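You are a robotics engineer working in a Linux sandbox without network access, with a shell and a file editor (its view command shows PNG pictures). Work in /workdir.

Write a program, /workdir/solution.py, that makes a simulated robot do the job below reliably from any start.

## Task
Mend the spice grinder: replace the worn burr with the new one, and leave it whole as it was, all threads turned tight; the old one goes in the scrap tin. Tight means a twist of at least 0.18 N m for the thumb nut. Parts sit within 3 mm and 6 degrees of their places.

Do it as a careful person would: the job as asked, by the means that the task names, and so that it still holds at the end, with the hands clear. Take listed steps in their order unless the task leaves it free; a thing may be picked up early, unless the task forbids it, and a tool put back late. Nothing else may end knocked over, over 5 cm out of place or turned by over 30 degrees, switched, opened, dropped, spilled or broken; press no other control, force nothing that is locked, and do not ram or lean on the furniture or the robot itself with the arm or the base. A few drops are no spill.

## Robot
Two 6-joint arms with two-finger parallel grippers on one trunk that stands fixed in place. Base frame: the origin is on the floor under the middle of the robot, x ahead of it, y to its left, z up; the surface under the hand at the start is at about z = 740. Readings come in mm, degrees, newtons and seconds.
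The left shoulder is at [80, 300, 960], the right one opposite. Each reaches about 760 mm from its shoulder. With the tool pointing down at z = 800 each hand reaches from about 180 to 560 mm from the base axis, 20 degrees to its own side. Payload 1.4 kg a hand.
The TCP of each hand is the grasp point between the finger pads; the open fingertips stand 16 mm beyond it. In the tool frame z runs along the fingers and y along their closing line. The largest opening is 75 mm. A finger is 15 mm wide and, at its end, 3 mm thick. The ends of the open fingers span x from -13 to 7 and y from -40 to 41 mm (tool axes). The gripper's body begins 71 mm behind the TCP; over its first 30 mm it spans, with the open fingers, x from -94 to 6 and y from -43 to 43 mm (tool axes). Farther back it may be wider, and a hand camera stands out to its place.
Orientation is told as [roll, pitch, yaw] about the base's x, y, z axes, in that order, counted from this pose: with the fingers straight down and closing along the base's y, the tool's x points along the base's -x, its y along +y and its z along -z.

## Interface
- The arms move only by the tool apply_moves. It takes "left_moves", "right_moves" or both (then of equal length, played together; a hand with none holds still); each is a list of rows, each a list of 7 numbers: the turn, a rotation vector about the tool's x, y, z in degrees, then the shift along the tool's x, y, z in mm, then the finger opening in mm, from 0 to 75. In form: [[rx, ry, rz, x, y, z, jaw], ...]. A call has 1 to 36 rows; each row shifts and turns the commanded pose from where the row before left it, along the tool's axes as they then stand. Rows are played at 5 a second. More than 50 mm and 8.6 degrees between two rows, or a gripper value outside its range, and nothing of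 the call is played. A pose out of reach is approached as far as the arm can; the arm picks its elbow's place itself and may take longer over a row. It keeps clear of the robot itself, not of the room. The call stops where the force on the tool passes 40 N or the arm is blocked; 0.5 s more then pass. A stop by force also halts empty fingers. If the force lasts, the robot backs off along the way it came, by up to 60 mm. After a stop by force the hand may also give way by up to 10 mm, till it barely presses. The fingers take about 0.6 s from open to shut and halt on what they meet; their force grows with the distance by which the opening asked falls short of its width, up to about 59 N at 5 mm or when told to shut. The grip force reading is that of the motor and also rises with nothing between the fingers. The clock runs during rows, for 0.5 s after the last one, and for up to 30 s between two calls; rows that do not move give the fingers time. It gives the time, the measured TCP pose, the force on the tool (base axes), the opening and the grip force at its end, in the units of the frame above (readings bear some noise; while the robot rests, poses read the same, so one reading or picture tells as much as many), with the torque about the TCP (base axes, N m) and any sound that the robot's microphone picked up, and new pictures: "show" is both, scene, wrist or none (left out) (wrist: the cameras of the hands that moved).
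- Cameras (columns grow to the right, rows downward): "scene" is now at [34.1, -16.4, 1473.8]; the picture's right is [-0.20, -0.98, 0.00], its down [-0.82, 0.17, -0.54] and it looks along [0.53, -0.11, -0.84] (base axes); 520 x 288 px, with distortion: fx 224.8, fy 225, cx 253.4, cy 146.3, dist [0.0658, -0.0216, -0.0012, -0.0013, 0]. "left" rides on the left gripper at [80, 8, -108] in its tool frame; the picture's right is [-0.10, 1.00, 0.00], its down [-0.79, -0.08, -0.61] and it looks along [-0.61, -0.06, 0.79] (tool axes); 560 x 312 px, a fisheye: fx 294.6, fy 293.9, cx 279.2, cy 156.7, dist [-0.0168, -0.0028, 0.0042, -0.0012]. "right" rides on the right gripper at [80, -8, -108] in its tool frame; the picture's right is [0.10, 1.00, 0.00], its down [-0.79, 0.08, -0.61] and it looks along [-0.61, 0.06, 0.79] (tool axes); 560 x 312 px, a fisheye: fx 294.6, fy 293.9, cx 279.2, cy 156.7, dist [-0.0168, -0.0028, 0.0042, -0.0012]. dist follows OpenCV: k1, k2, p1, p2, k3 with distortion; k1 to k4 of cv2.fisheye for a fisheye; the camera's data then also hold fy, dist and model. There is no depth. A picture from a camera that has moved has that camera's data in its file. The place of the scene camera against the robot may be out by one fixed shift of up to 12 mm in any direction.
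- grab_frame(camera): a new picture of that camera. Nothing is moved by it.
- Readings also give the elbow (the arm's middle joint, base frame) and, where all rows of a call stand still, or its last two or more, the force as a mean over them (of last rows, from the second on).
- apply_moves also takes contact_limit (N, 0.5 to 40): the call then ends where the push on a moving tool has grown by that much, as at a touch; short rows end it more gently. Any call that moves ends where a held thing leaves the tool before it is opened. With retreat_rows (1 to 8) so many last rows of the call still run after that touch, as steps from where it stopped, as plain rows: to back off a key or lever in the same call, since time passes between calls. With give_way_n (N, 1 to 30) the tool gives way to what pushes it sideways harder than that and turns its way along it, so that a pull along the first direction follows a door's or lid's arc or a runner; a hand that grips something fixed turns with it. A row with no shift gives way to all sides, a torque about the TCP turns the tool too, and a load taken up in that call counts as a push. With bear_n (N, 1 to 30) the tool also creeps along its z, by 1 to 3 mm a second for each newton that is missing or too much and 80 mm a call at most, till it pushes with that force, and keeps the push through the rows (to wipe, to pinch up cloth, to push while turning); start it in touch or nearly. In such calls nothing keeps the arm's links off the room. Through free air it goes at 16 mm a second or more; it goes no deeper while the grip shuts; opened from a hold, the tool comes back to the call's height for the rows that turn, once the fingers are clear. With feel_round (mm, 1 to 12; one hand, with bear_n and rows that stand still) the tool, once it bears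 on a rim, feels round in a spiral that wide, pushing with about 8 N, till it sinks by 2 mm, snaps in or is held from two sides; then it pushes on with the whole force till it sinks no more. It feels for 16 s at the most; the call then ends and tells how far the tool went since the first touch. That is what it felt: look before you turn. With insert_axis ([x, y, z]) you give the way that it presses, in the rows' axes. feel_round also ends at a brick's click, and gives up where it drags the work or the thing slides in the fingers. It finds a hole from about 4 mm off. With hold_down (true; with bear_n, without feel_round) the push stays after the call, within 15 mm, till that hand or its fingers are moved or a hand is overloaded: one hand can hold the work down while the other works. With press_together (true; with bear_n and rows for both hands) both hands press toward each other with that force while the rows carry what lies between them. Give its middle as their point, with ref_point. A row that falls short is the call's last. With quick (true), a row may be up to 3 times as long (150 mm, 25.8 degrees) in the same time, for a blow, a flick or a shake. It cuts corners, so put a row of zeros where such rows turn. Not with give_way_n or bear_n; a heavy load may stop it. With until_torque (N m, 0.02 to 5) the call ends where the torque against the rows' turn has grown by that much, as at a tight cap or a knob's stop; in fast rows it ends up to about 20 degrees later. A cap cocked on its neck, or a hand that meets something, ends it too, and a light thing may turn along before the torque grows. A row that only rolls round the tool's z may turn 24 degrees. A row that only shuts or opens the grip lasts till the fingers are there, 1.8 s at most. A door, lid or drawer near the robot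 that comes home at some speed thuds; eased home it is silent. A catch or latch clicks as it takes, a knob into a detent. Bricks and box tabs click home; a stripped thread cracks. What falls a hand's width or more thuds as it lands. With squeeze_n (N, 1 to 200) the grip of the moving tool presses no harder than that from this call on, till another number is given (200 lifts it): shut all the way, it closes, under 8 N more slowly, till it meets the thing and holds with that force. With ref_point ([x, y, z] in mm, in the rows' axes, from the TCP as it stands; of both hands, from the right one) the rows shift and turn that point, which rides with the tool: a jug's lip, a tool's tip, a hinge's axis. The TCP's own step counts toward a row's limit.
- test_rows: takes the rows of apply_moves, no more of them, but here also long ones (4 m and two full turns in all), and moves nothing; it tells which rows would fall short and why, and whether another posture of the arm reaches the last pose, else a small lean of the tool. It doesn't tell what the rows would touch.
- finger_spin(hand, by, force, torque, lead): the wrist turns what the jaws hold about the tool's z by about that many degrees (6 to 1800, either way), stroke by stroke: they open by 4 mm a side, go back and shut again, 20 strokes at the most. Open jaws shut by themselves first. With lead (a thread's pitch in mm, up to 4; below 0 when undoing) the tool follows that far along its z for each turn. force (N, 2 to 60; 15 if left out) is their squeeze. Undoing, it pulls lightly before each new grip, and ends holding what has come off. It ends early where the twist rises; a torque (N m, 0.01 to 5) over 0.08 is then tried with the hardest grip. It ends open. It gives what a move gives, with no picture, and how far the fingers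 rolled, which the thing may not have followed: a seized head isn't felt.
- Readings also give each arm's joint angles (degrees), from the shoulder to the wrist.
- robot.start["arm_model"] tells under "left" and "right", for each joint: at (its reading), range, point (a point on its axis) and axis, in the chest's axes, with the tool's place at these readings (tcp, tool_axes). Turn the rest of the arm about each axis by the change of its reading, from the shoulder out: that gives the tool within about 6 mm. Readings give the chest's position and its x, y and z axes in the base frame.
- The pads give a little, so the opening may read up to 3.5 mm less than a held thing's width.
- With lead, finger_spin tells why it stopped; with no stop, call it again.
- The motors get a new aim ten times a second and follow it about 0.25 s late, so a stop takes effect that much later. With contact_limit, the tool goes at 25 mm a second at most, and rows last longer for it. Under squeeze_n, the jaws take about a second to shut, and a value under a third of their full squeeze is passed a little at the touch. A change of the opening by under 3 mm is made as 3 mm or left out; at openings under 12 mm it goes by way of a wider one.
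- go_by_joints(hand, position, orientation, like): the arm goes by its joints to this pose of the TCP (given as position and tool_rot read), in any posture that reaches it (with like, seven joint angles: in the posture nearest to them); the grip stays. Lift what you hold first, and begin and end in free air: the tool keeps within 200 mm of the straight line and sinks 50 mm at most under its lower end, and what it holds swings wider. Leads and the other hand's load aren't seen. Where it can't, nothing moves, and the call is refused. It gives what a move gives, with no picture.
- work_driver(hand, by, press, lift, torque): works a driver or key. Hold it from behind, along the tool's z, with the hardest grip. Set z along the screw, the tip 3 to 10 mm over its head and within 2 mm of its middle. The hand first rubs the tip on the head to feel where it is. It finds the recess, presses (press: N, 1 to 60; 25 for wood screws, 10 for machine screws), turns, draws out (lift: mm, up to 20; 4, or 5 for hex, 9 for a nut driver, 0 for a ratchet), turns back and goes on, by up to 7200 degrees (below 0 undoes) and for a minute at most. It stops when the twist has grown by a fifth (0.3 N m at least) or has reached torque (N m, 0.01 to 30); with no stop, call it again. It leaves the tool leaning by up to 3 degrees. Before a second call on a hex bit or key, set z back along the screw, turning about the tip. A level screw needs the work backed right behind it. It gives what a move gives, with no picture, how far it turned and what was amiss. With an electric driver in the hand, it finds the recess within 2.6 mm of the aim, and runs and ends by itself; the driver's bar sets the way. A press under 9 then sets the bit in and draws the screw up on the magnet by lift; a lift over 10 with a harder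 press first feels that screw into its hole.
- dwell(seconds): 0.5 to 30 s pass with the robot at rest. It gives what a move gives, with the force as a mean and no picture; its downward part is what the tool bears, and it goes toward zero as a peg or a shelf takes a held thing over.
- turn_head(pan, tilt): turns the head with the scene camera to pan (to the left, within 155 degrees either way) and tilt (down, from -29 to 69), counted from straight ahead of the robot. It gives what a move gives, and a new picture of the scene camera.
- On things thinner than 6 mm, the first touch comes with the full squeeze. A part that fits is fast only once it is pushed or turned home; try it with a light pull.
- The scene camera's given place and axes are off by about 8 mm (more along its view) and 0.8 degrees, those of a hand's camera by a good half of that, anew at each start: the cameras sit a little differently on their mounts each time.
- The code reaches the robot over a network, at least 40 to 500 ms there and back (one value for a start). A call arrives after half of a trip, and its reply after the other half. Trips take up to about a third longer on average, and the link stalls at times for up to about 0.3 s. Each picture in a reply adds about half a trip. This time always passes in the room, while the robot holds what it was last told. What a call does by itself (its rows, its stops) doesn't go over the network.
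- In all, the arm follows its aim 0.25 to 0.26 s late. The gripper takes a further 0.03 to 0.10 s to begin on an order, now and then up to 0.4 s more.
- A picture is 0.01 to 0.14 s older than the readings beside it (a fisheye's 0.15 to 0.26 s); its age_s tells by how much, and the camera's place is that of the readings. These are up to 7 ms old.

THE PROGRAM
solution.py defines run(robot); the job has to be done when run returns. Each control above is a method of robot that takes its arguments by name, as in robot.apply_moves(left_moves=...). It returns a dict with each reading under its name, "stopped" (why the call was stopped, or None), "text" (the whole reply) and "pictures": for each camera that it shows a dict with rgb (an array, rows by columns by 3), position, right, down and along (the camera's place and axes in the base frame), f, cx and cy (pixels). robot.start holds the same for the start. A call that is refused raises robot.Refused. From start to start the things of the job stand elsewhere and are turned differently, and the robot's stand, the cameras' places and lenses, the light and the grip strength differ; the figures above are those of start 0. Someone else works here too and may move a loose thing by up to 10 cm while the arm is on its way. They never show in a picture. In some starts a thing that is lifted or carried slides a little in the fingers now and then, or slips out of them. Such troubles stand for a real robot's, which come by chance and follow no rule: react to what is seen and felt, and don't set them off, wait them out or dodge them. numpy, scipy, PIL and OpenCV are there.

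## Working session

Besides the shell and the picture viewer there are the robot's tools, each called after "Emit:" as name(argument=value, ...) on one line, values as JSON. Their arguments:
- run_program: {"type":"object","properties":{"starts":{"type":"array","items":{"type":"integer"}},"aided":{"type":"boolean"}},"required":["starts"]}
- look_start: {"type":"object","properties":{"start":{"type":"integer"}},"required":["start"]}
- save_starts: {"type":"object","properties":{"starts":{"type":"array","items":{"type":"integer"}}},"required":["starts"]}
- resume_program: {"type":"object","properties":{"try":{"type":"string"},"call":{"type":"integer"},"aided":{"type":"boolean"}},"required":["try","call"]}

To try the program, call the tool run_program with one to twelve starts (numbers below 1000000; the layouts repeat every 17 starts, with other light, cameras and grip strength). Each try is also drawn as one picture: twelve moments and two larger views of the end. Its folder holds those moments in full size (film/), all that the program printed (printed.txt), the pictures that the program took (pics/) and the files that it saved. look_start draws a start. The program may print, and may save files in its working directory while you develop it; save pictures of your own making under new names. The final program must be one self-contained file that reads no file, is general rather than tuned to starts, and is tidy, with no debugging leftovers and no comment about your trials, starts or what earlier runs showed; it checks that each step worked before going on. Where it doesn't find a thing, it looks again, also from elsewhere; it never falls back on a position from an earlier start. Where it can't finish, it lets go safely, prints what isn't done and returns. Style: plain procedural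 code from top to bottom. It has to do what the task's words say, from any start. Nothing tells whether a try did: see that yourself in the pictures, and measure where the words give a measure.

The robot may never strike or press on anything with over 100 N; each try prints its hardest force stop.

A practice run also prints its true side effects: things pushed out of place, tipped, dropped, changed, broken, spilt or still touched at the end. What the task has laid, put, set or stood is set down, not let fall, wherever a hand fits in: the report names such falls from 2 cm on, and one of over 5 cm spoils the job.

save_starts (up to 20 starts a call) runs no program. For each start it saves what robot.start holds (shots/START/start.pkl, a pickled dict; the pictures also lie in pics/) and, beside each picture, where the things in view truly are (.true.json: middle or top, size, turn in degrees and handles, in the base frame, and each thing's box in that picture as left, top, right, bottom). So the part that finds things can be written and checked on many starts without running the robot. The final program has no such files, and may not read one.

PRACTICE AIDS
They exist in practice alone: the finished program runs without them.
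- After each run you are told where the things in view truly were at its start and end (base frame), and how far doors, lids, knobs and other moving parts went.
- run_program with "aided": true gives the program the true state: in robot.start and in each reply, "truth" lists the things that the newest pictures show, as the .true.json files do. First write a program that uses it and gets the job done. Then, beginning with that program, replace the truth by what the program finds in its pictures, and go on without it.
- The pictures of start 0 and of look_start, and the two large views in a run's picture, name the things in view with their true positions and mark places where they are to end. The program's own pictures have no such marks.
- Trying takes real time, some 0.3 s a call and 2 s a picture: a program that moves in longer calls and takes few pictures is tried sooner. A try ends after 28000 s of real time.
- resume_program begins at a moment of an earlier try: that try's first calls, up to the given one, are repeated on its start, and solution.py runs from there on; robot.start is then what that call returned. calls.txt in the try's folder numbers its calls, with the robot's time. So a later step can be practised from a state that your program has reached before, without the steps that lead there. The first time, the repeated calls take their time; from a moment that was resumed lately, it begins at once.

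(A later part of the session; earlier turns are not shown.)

Emit:
run_program(starts=[35,37,38,39,40,41,42,44,45,46,47,50], aided=true)

```text
start 35: the program ran to its end; ended at 1208 s after 669 calls; force stops 0; side effects: none; picture: runs/018_start35/film.png
truly, at the start (base frame, mm): spice grinder base middle [470.0, -157.0, 828.0], turned -82.0 degrees; new burr middle [415.0, -471.0, 758.0], turned 100.0 degrees; grinding ring middle [476.0, -156.0, 827.0], turned -82.0 degrees; brass hopper middle [476.0, -156.0, 855.0], turned -82.0 degrees; grinder crank middle [481.0, -190.0, 910.0], turned -82.0 degrees; thumb nut middle [476.0, -156.0, 914.0], turned -82.0 degrees; worn burr middle [476.0, -156.0, 824.0], turned -82.0 degrees; scrap tin top [585.0, 188.0, 744.0], turned -88.0 degrees; spares board middle [450.0, -410.0, 745.0], turned -90.0 degrees; scrap tin middle [585.0, 188.0, 754.0], turned -88.0 degrees; spice grinder leaflet middle [670.0, -147.0, 873.0], turned -86.0 degrees
truly, at the end (base frame, mm): spice grinder base middle [467.0, -158.0, 828.0], turned -82.0 degrees; new burr middle [473.0, -157.0, 824.0], turned -151.0 degrees; grinding ring middle [474.0, -157.0, 827.0], turned -82.0 degrees; brass hopper middle [473.0, -157.0, 855.0], turned -82.0 degrees; grinder crank middle [478.0, -191.0, 910.0], turned -82.0 degrees; thumb nut middle [473.0, -157.0, 914.0], turned 61.0 degrees; worn burr middle [581.0, 189.0, 756.0], turned -57.0 degrees; scrap tin top [585.0, 188.0, 744.0], turned -88.0 degrees; spares board middle [450.0, -410.0, 745.0], turned -90.0 degrees; spice grinder leaflet middle [670.0, -147.0, 873.0], turned -86.0 degrees
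The grinder is mended.

start 37: the program ran to its end; ended at 1938 s after 712 calls; force stops 0; side effects: none; picture: runs/018_start37/film.png
truly, at the start (base frame, mm): spice grinder base middle [522.0, -191.0, 828.0], turned -111.0 degrees; new burr middle [570.0, -520.0, 758.0], turned 38.0 degrees; grinding ring middle [528.0, -193.0, 827.0], turned -111.0 degrees; brass hopper middle [528.0, -193.0, 855.0], turned -111.0 degrees; grinder crank middle [516.0, -225.0, 910.0], turned -111.0 degrees; thumb nut middle [528.0, -193.0, 914.0], turned -111.0 degrees; scrap tin top [572.0, 143.0, 744.0], turned -81.0 degrees; spares board middle [507.0, -487.0, 745.0], turned -93.0 degrees; scrap tin middle [572.0, 143.0, 754.0], turned -81.0 degrees
truly, at the end (base frame, mm): spice grinder base middle [522.0, -191.0, 828.0], turned -111.0 degrees; new burr middle [570.0, -520.0, 758.0], turned 38.0 degrees; grinding ring middle [443.0, -325.0, 755.0], turned -150.0 degrees; brass hopper middle [370.0, -148.0, 777.0], turned -94.0 degrees; grinder crank middle [433.0, -53.0, 758.0], turned -52.0 degrees; thumb nut middle [387.0, 87.0, 749.0], turned -58.0 degrees; worn burr middle [527.0, -193.0, 824.0], turned -111.0 degrees; scrap tin top [572.0, 143.0, 744.0], turned -81.0 degrees; spares board middle [507.0, -487.0, 745.0], turned -93.0 degrees
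ring: the arm was stopped (stopped in row 11 (right hand): the held thing left the tool; the commanded pose is now the measured one)
ring: the arm was stopped (stopped in row 9 (right hand): the held thing left the tool; the commanded pose is now the measured one)
worn burr: not to be found: ring
worn burr: not to be found: ring
worn burr: not to be found: ring
worn burr: not to be found: ring
worn burr: not to be found: ring
worn burr: not to be found: ring
worn burr: not to be found: ring
Not done: put the worn burr in the tin; fit the new burr; fit the ring; fit the hopper; fit the crank; turn the nut tight; set the crank straight

start 38: the program ran to its end; ended at 1137 s after 633 calls; force stops 0; side effects: none; picture: runs/018_start38/film.png
truly, at the start (base frame, mm): spice grinder base middle [490.0, -269.0, 828.0], turned -91.0 degrees; new burr middle [438.0, -514.0, 762.0], turned -134.0 degrees; grinding ring middle [496.0, -269.0, 827.0], turned -91.0 degrees; brass hopper middle [496.0, -269.0, 855.0], turned -91.0 degrees; grinder crank middle [496.0, -303.0, 910.0], turned -91.0 degrees; thumb nut middle [496.0, -269.0, 914.0], turned -91.0 degrees; scrap tin top [575.0, 97.0, 744.0], turned -120.0 degrees; scrap tin middle [575.0, 97.0, 754.0], turned -120.0 degrees; spares board middle [478.0, -481.0, 745.0], turned -85.0 degrees
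truly, at the end (base frame, mm): spice grinder base middle [490.0, -269.0, 828.0], turned -91.0 degrees; grinding ring middle [496.0, -268.0, 827.0], turned -91.0 degrees; brass hopper middle [496.0, -269.0, 855.0], turned -91.0 degrees; grinder crank middle [496.0, -303.0, 910.0], turned -91.0 degrees; thumb nut middle [496.0, -269.0, 914.0], turned -109.0 degrees; worn burr middle [582.0, 101.0, 756.0], turned -61.0 degrees; scrap tin top [575.0, 97.0, 744.0], turned -120.0 degrees; spares board middle [478.0, -481.0, 745.0], turned -85.0 degrees; spice grinder leaflet middle [746.0, -204.0, 873.0], turned -91.0 degrees
The grinder is mended.

start 39: the program ran to its end; ended at 1463 s after 618 calls; force stops 0; side effects: none; picture: runs/018_start39/film.png
truly, at the start (base frame, mm): spice grinder base middle [474.0, -164.0, 828.0], turned -109.0 degrees; new burr middle [449.0, -442.0, 762.0], turned 66.0 degrees; grinding ring middle [480.0, -166.0, 827.0], turned -109.0 degrees; brass hopper middle [480.0, -166.0, 855.0], turned -109.0 degrees; grinder crank middle [468.0, -198.0, 910.0], turned -109.0 degrees; thumb nut middle [480.0, -166.0, 914.0], turned -109.0 degrees; worn burr middle [480.0, -166.0, 824.0], turned -109.0 degrees; scrap tin top [565.0, 187.0, 744.0], turned -110.0 degrees; spares board middle [467.0, -397.0, 745.0], turned -117.0 degrees; scrap tin middle [565.0, 187.0, 754.0], turned -110.0 degrees; spice grinder leaflet middle [726.0, -134.0, 873.0], turned -99.0 degrees
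truly, at the end (base frame, mm): spice grinder base middle [472.0, -165.0, 828.0], turned -109.0 degrees; new burr middle [478.0, -166.0, 824.0], turned 104.0 degrees; grinding ring middle [478.0, -167.0, 827.0], turned -117.0 degrees; brass hopper middle [478.0, -167.0, 855.0], turned -109.0 degrees; grinder crank middle [467.0, -200.0, 908.0], turned -109.0 degrees; thumb nut middle [492.0, -152.0, 860.0], turned 59.0 degrees; worn burr middle [568.0, 189.0, 756.0], turned -82.0 degrees; scrap tin top [565.0, 187.0, 744.0], turned -110.0 degrees; spares board middle [467.0, -397.0, 745.0], turned -117.0 degrees
ring: the ring is not where it was
nut: the nut is not on the shaft
nut: not to be found: nut
nut: not to be found: nut
nut: not to be found: nut
nut: not to be found: nut
nut: not to be found: nut
nut: not to be found: nut
Not done: turn the nut tight; set the crank straight

start 40: the program ran to its end; ended at 1238 s after 643 calls; force stops 0; side effects: none; picture: runs/018_start40/film.png
truly, at the start (base frame, mm): spice grinder base middle [453.0, -232.0, 828.0], turned -95.0 degrees; new burr middle [491.0, -510.0, 759.0], turned -104.0 degrees; grinding ring middle [460.0, -233.0, 827.0], turned -95.0 degrees; brass hopper middle [460.0, -233.0, 855.0], turned -95.0 degrees; grinder crank middle [457.0, -267.0, 910.0], turned -95.0 degrees; thumb nut middle [460.0, -233.0, 914.0], turned -95.0 degrees; scrap tin top [565.0, 157.0, 744.0], turned -97.0 degrees; scrap tin middle [565.0, 157.0, 754.0], turned -97.0 degrees; spares board middle [526.0, -445.0, 745.0], turned -57.0 degrees
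truly, at the end (base frame, mm): spice grinder base middle [453.0, -232.0, 828.0], turned -95.0 degrees; new burr middle [459.0, -233.0, 824.0], turned 51.0 degrees; grinding ring middle [461.0, -233.0, 827.0], turned -94.0 degrees; brass hopper middle [460.0, -233.0, 855.0], turned -95.0 degrees; grinder crank middle [455.0, -267.0, 910.0], turned -98.0 degrees; thumb nut middle [460.0, -233.0, 914.0], turned -177.0 degrees; worn burr middle [585.0, 169.0, 756.0], turned -63.0 degrees; scrap tin top [566.0, 157.0, 744.0], turned -97.0 degrees; spares board middle [526.0, -443.0, 745.0], turned -57.0 degrees
crank: the crank is not where it was
crank: the crank stays askew
The grinder is mended.

start 41: the program ran to its end; ended at 1138 s after 666 calls; force stops 0; side effects: none; picture: runs/018_start41/film.png
truly, at the start (base frame, mm): spice grinder base middle [513.0, -196.0, 828.0], turned -84.0 degrees; new burr middle [515.0, -443.0, 758.0], turned -38.0 degrees; grinding ring middle [519.0, -196.0, 827.0], turned -84.0 degrees; brass hopper middle [519.0, -196.0, 855.0], turned -84.0 degrees; grinder crank middle [522.0, -230.0, 910.0], turned -84.0 degrees; thumb nut middle [519.0, -196.0, 914.0], turned -84.0 degrees; scrap tin top [512.0, 74.0, 744.0], turned -96.0 degrees; spares board middle [450.0, -460.0, 745.0], turned -90.0 degrees; scrap tin middle [512.0, 74.0, 754.0], turned -96.0 degrees; spice grinder leaflet middle [748.0, -83.0, 873.0], turned -95.0 degrees
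truly, at the end (base frame, mm): spice grinder base middle [512.0, -196.0, 828.0], turned -84.0 degrees; new burr middle [518.0, -195.0, 824.0], turned -24.0 degrees; grinding ring middle [518.0, -195.0, 827.0], turned -88.0 degrees; brass hopper middle [518.0, -195.0, 855.0], turned -85.0 degrees; grinder crank middle [521.0, -230.0, 910.0], turned -86.0 degrees; thumb nut middle [519.0, -196.0, 914.0], turned 28.0 degrees; worn burr middle [519.0, 77.0, 756.0], turned -58.0 degrees; scrap tin top [512.0, 74.0, 744.0], turned -96.0 degrees; spares board middle [450.0, -460.0, 745.0], turned -90.0 degrees
The grinder is mended.

start 42: the program ran to its end; ended at 1112 s after 642 calls; force stops 0; side effects: none; picture: runs/018_start42/film.png
truly, at the start (base frame, mm): spice grinder base middle [477.0, -206.0, 828.0], turned -125.0 degrees; new burr middle [600.0, -541.0, 762.0], turned 40.0 degrees; grinding ring middle [483.0, -210.0, 827.0], turned -125.0 degrees; brass hopper middle [483.0, -210.0, 855.0], turned -125.0 degrees; grinder crank middle [463.0, -238.0, 910.0], turned -125.0 degrees; thumb nut middle [483.0, -210.0, 914.0], turned -125.0 degrees; worn burr middle [483.0, -210.0, 824.0], turned -125.0 degrees; scrap tin top [636.0, 61.0, 744.0], turned -97.0 degrees; spares board middle [550.0, -510.0, 745.0], turned -90.0 degrees; scrap tin middle [636.0, 61.0, 754.0], turned -97.0 degrees
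truly, at the end (base frame, mm): spice grinder base middle [477.0, -206.0, 828.0], turned -125.0 degrees; new burr middle [483.0, -210.0, 824.0], turned 77.0 degrees; grinding ring middle [483.0, -210.0, 827.0], turned -126.0 degrees; brass hopper middle [482.0, -209.0, 855.0], turned -130.0 degrees; grinder crank middle [461.0, -237.0, 910.0], turned -128.0 degrees; thumb nut middle [483.0, -210.0, 914.0], turned 134.0 degrees; worn burr middle [645.0, 70.0, 756.0], turned -100.0 degrees; scrap tin top [636.0, 61.0, 744.0], turned -97.0 degrees; spares board middle [550.0, -510.0, 745.0], turned -90.0 degrees
The grinder is mended.

start 44: the program ran to its end; ended at 1218 s after 617 calls; force stops 0; side effects: none; picture: runs/018_start44/film.png
truly, at the start (base frame, mm): spice grinder base middle [434.0, -206.0, 828.0], turned -142.0 degrees; new burr middle [550.0, -437.0, 762.0], turned 15.0 degrees; grinding ring middle [438.0, -210.0, 827.0], turned -142.0 degrees; brass hopper middle [438.0, -210.0, 855.0], turned -142.0 degrees; grinder crank middle [411.0, -232.0, 910.0], turned -142.0 degrees; thumb nut middle [438.0, -210.0, 914.0], turned -142.0 degrees; worn burr middle [438.0, -210.0, 824.0], turned -142.0 degrees; scrap tin top [576.0, 85.0, 744.0], turned -97.0 degrees; spares board middle [506.0, -463.0, 745.0], turned -89.0 degrees; scrap tin middle [576.0, 85.0, 754.0], turned -97.0 degrees; spice grinder leaflet middle [791.0, -68.0, 873.0], turned -102.0 degrees
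truly, at the end (base frame, mm): spice grinder base middle [434.0, -206.0, 828.0], turned -142.0 degrees; new burr middle [438.0, -210.0, 824.0], turned 45.0 degrees; grinding ring middle [438.0, -210.0, 827.0], turned -140.0 degrees; brass hopper middle [438.0, -210.0, 855.0], turned -142.0 degrees; grinder crank middle [410.0, -230.0, 910.0], turned -145.0 degrees; thumb nut middle [438.0, -210.0, 914.0], turned 169.0 degrees; worn burr middle [582.0, 91.0, 756.0], turned -117.0 degrees; scrap tin top [576.0, 85.0, 744.0], turned -97.0 degrees; spares board middle [506.0, -463.0, 745.0], turned -89.0 degrees
crank: the arm was stopped (stopped in row 29 (right hand): the held thing left the tool; the commanded pose is now the measured one)
nut: the nut is not where it was
The grinder is mended.

start 45: the program ran to its end; ended at 1119 s after 603 calls; force stops 0; side effects: none; picture: runs/018_start45/film.png
truly, at the start (base frame, mm): spice grinder base middle [450.0, -164.0, 828.0], turned -66.0 degrees; new burr middle [494.0, -405.0, 762.0], turned 71.0 degrees; grinding ring middle [456.0, -162.0, 827.0], turned -66.0 degrees; brass hopper middle [456.0, -162.0, 855.0], turned -66.0 degrees; grinder crank middle [470.0, -193.0, 910.0], turned -66.0 degrees; thumb nut middle [456.0, -162.0, 914.0], turned -66.0 degrees; scrap tin top [532.0, 154.0, 744.0], turned -89.0 degrees; spares board middle [450.0, -410.0, 745.0], turned -90.0 degrees; scrap tin middle [532.0, 154.0, 754.0], turned -89.0 degrees; spice grinder leaflet middle [746.0, -96.0, 873.0], turned -80.0 degrees
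truly, at the end (base frame, mm): spice grinder base middle [450.0, -164.0, 828.0], turned -66.0 degrees; new burr middle [457.0, -162.0, 824.0], turned 104.0 degrees; grinding ring middle [457.0, -162.0, 827.0], turned -65.0 degrees; brass hopper middle [457.0, -162.0, 855.0], turned -67.0 degrees; grinder crank middle [469.0, -193.0, 910.0], turned -68.0 degrees; thumb nut middle [456.0, -162.0, 914.0], turned -106.0 degrees; worn burr middle [540.0, 159.0, 756.0], turned -43.0 degrees; scrap tin top [532.0, 154.0, 744.0], turned -89.0 degrees; spares board middle [450.0, -410.0, 745.0], turned -90.0 degrees; scrap tin middle [532.0, 154.0, 754.0], turned -89.0 degrees
The grinder is mended.

start 46: the program ran to its end; ended at 1181 s after 604 calls; force stops 0; side effects: none; picture: runs/018_start46/film.png
truly, at the start (base frame, mm): spice grinder base middle [381.0, -228.0, 828.0], turned -85.0 degrees; new burr middle [478.0, -521.0, 758.0], turned -25.0 degrees; grinding ring middle [387.0, -228.0, 827.0], turned -85.0 degrees; brass hopper middle [387.0, -228.0, 855.0], turned -85.0 degrees; grinder crank middle [390.0, -262.0, 910.0], turned -85.0 degrees; thumb nut middle [387.0, -228.0, 914.0], turned -85.0 degrees; scrap tin top [574.0, 145.0, 744.0], turned -79.0 degrees; scrap tin middle [574.0, 145.0, 754.0], turned -79.0 degrees; spares board middle [458.0, -461.0, 745.0], turned -87.0 degrees
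truly, at the end (base frame, mm): spice grinder base middle [380.0, -228.0, 828.0], turned -85.0 degrees; new burr middle [387.0, -228.0, 824.0], turned 71.0 degrees; grinding ring middle [387.0, -228.0, 827.0], turned -88.0 degrees; brass hopper middle [387.0, -228.0, 855.0], turned -87.0 degrees; grinder crank middle [389.0, -262.0, 910.0], turned -84.0 degrees; thumb nut middle [386.0, -228.0, 914.0], turned -156.0 degrees; worn burr middle [582.0, 151.0, 756.0], turned -57.0 degrees; scrap tin top [574.0, 145.0, 744.0], turned -79.0 degrees; spares board middle [458.0, -461.0, 745.0], turned -87.0 degrees; spice grinder leaflet middle [694.0, -185.0, 873.0], turned -100.0 degrees
ring: the ring does not go down the shaft
The grinder is mended.

start 47: the program ran to its end; ended at 1331 s after 756 calls; force stops 0; side effects: none; picture: runs/018_start47/film.png
truly, at the start (base frame, mm): spice grinder base middle [488.0, -109.0, 828.0], turned -121.0 degrees; new burr middle [514.0, -342.0, 762.0], turned 115.0 degrees; grinding ring middle [493.0, -112.0, 827.0], turned -121.0 degrees; brass hopper middle [493.0, -112.0, 855.0], turned -121.0 degrees; grinder crank middle [476.0, -142.0, 910.0], turned -121.0 degrees; thumb nut middle [493.0, -112.0, 914.0], turned -121.0 degrees; scrap tin top [549.0, 186.0, 744.0], turned -92.0 degrees; spares board middle [473.0, -375.0, 745.0], turned -58.0 degrees; scrap tin middle [549.0, 186.0, 754.0], turned -92.0 degrees; spice grinder leaflet middle [730.0, -20.0, 873.0], turned -93.0 degrees
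truly, at the end (base frame, mm): spice grinder base middle [470.0, -118.0, 828.0], turned -120.0 degrees; new burr middle [476.0, -121.0, 824.0], turned 144.0 degrees; grinding ring middle [476.0, -122.0, 827.0], turned -121.0 degrees; brass hopper middle [476.0, -121.0, 855.0], turned -121.0 degrees; grinder crank middle [458.0, -151.0, 910.0], turned -121.0 degrees; thumb nut middle [475.0, -121.0, 914.0], turned -149.0 degrees; worn burr middle [561.0, 195.0, 756.0], turned -98.0 degrees; scrap tin top [549.0, 186.0, 744.0], turned -92.0 degrees; spares board middle [473.0, -375.0, 745.0], turned -58.0 degrees; scrap tin middle [549.0, 186.0, 754.0], turned -92.0 degrees
ring: the ring does not go down the shaft
ring: there is no clear way for the hand
ring: the grinder is not where it was
The grinder is mended.

start 50: the program ran to its end; ended at 1273 s after 680 calls; force stops 0; side effects: none; picture: runs/018_start50/film.png
truly, at the start (base frame, mm): spice grinder base middle [479.0, -189.0, 828.0], turned -127.0 degrees; new burr middle [583.0, -660.0, 762.0], turned 162.0 degrees; grinding ring middle [484.0, -193.0, 827.0], turned -127.0 degrees; brass hopper middle [484.0, -193.0, 855.0], turned -127.0 degrees; grinder crank middle [463.0, -220.0, 910.0], turned -127.0 degrees; thumb nut middle [484.0, -193.0, 914.0], turned -127.0 degrees; scrap tin top [670.0, 12.0, 744.0], turned -89.0 degrees; scrap tin middle [670.0, 12.0, 754.0], turned -89.0 degrees; spares board middle [574.0, -627.0, 745.0], turned -81.0 degrees
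truly, at the end (base frame, mm): spice grinder base middle [478.0, -189.0, 828.0], turned -126.0 degrees; new burr middle [483.0, -193.0, 824.0], turned -150.0 degrees; grinding ring middle [484.0, -193.0, 827.0], turned -128.0 degrees; brass hopper middle [484.0, -193.0, 855.0], turned -128.0 degrees; grinder crank middle [461.0, -219.0, 910.0], turned -129.0 degrees; thumb nut middle [483.0, -193.0, 914.0], turned -170.0 degrees; worn burr middle [679.0, 17.0, 756.0], turned -117.0 degrees; scrap tin top [670.0, 12.0, 744.0], turned -89.0 degrees
hopper: the arm was stopped (stopped in row 5 (right hand): the held thing left the tool; the commanded pose is now the measured one)
The grinder is mended.
```

```bash
cd /workdir; ls dev; wc -l dev/{vis,arm,parts,find,way,see,hand,job}.py; ls runs | tail -20
```

```text
__pycache__
arm.py
ba.py
build.py
c1.py
c2.py
c3.py
c4.py
c5.py
c6.py
c7.py
c8.py
crop.py
dbg.py
dry.py
e1.py
e2.py
e3.py
e4.py
ed.py
f1.py
f2.py
find.py
fing.pkl
fing0.py
fing1.py
fing2.py
fing3.py
fing_b.pkl
g1.pkl
g1.py
g2.pkl
g2.py
g3.py
g4.py
g5.py
h1.py
h2.py
h3.py
h4.py
h5.py
h6.py
hand.py
head.txt
job.py
lib0.py
lib1.py
mdl.py
mos.py
n1.py
n2.py
n3.py
n4.py
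n5.py
old
ov.py
parts.py
r1.py
see.py
t1.py
t2.py
use.sh
vis.py
way.py
x1.py
x2.py
x3.py
x4.py
x5.py
x6.py
x7.py
x8.py
  289 dev/vis.py
  172 dev/arm.py
  108 dev/parts.py
  131 dev/find.py
  129 dev/way.py
  281 dev/see.py
  219 dev/hand.py
  351 dev/job.py
 1680 total
017_start22
017_start24
017_start26
017_start27
017_start28
017_start30
017_start32
017_start33
018_start35
018_start37
018_start38
018_start39
018_start40
018_start41
018_start42
018_start44
018_start45
018_start46
018_start47
018_start50
```

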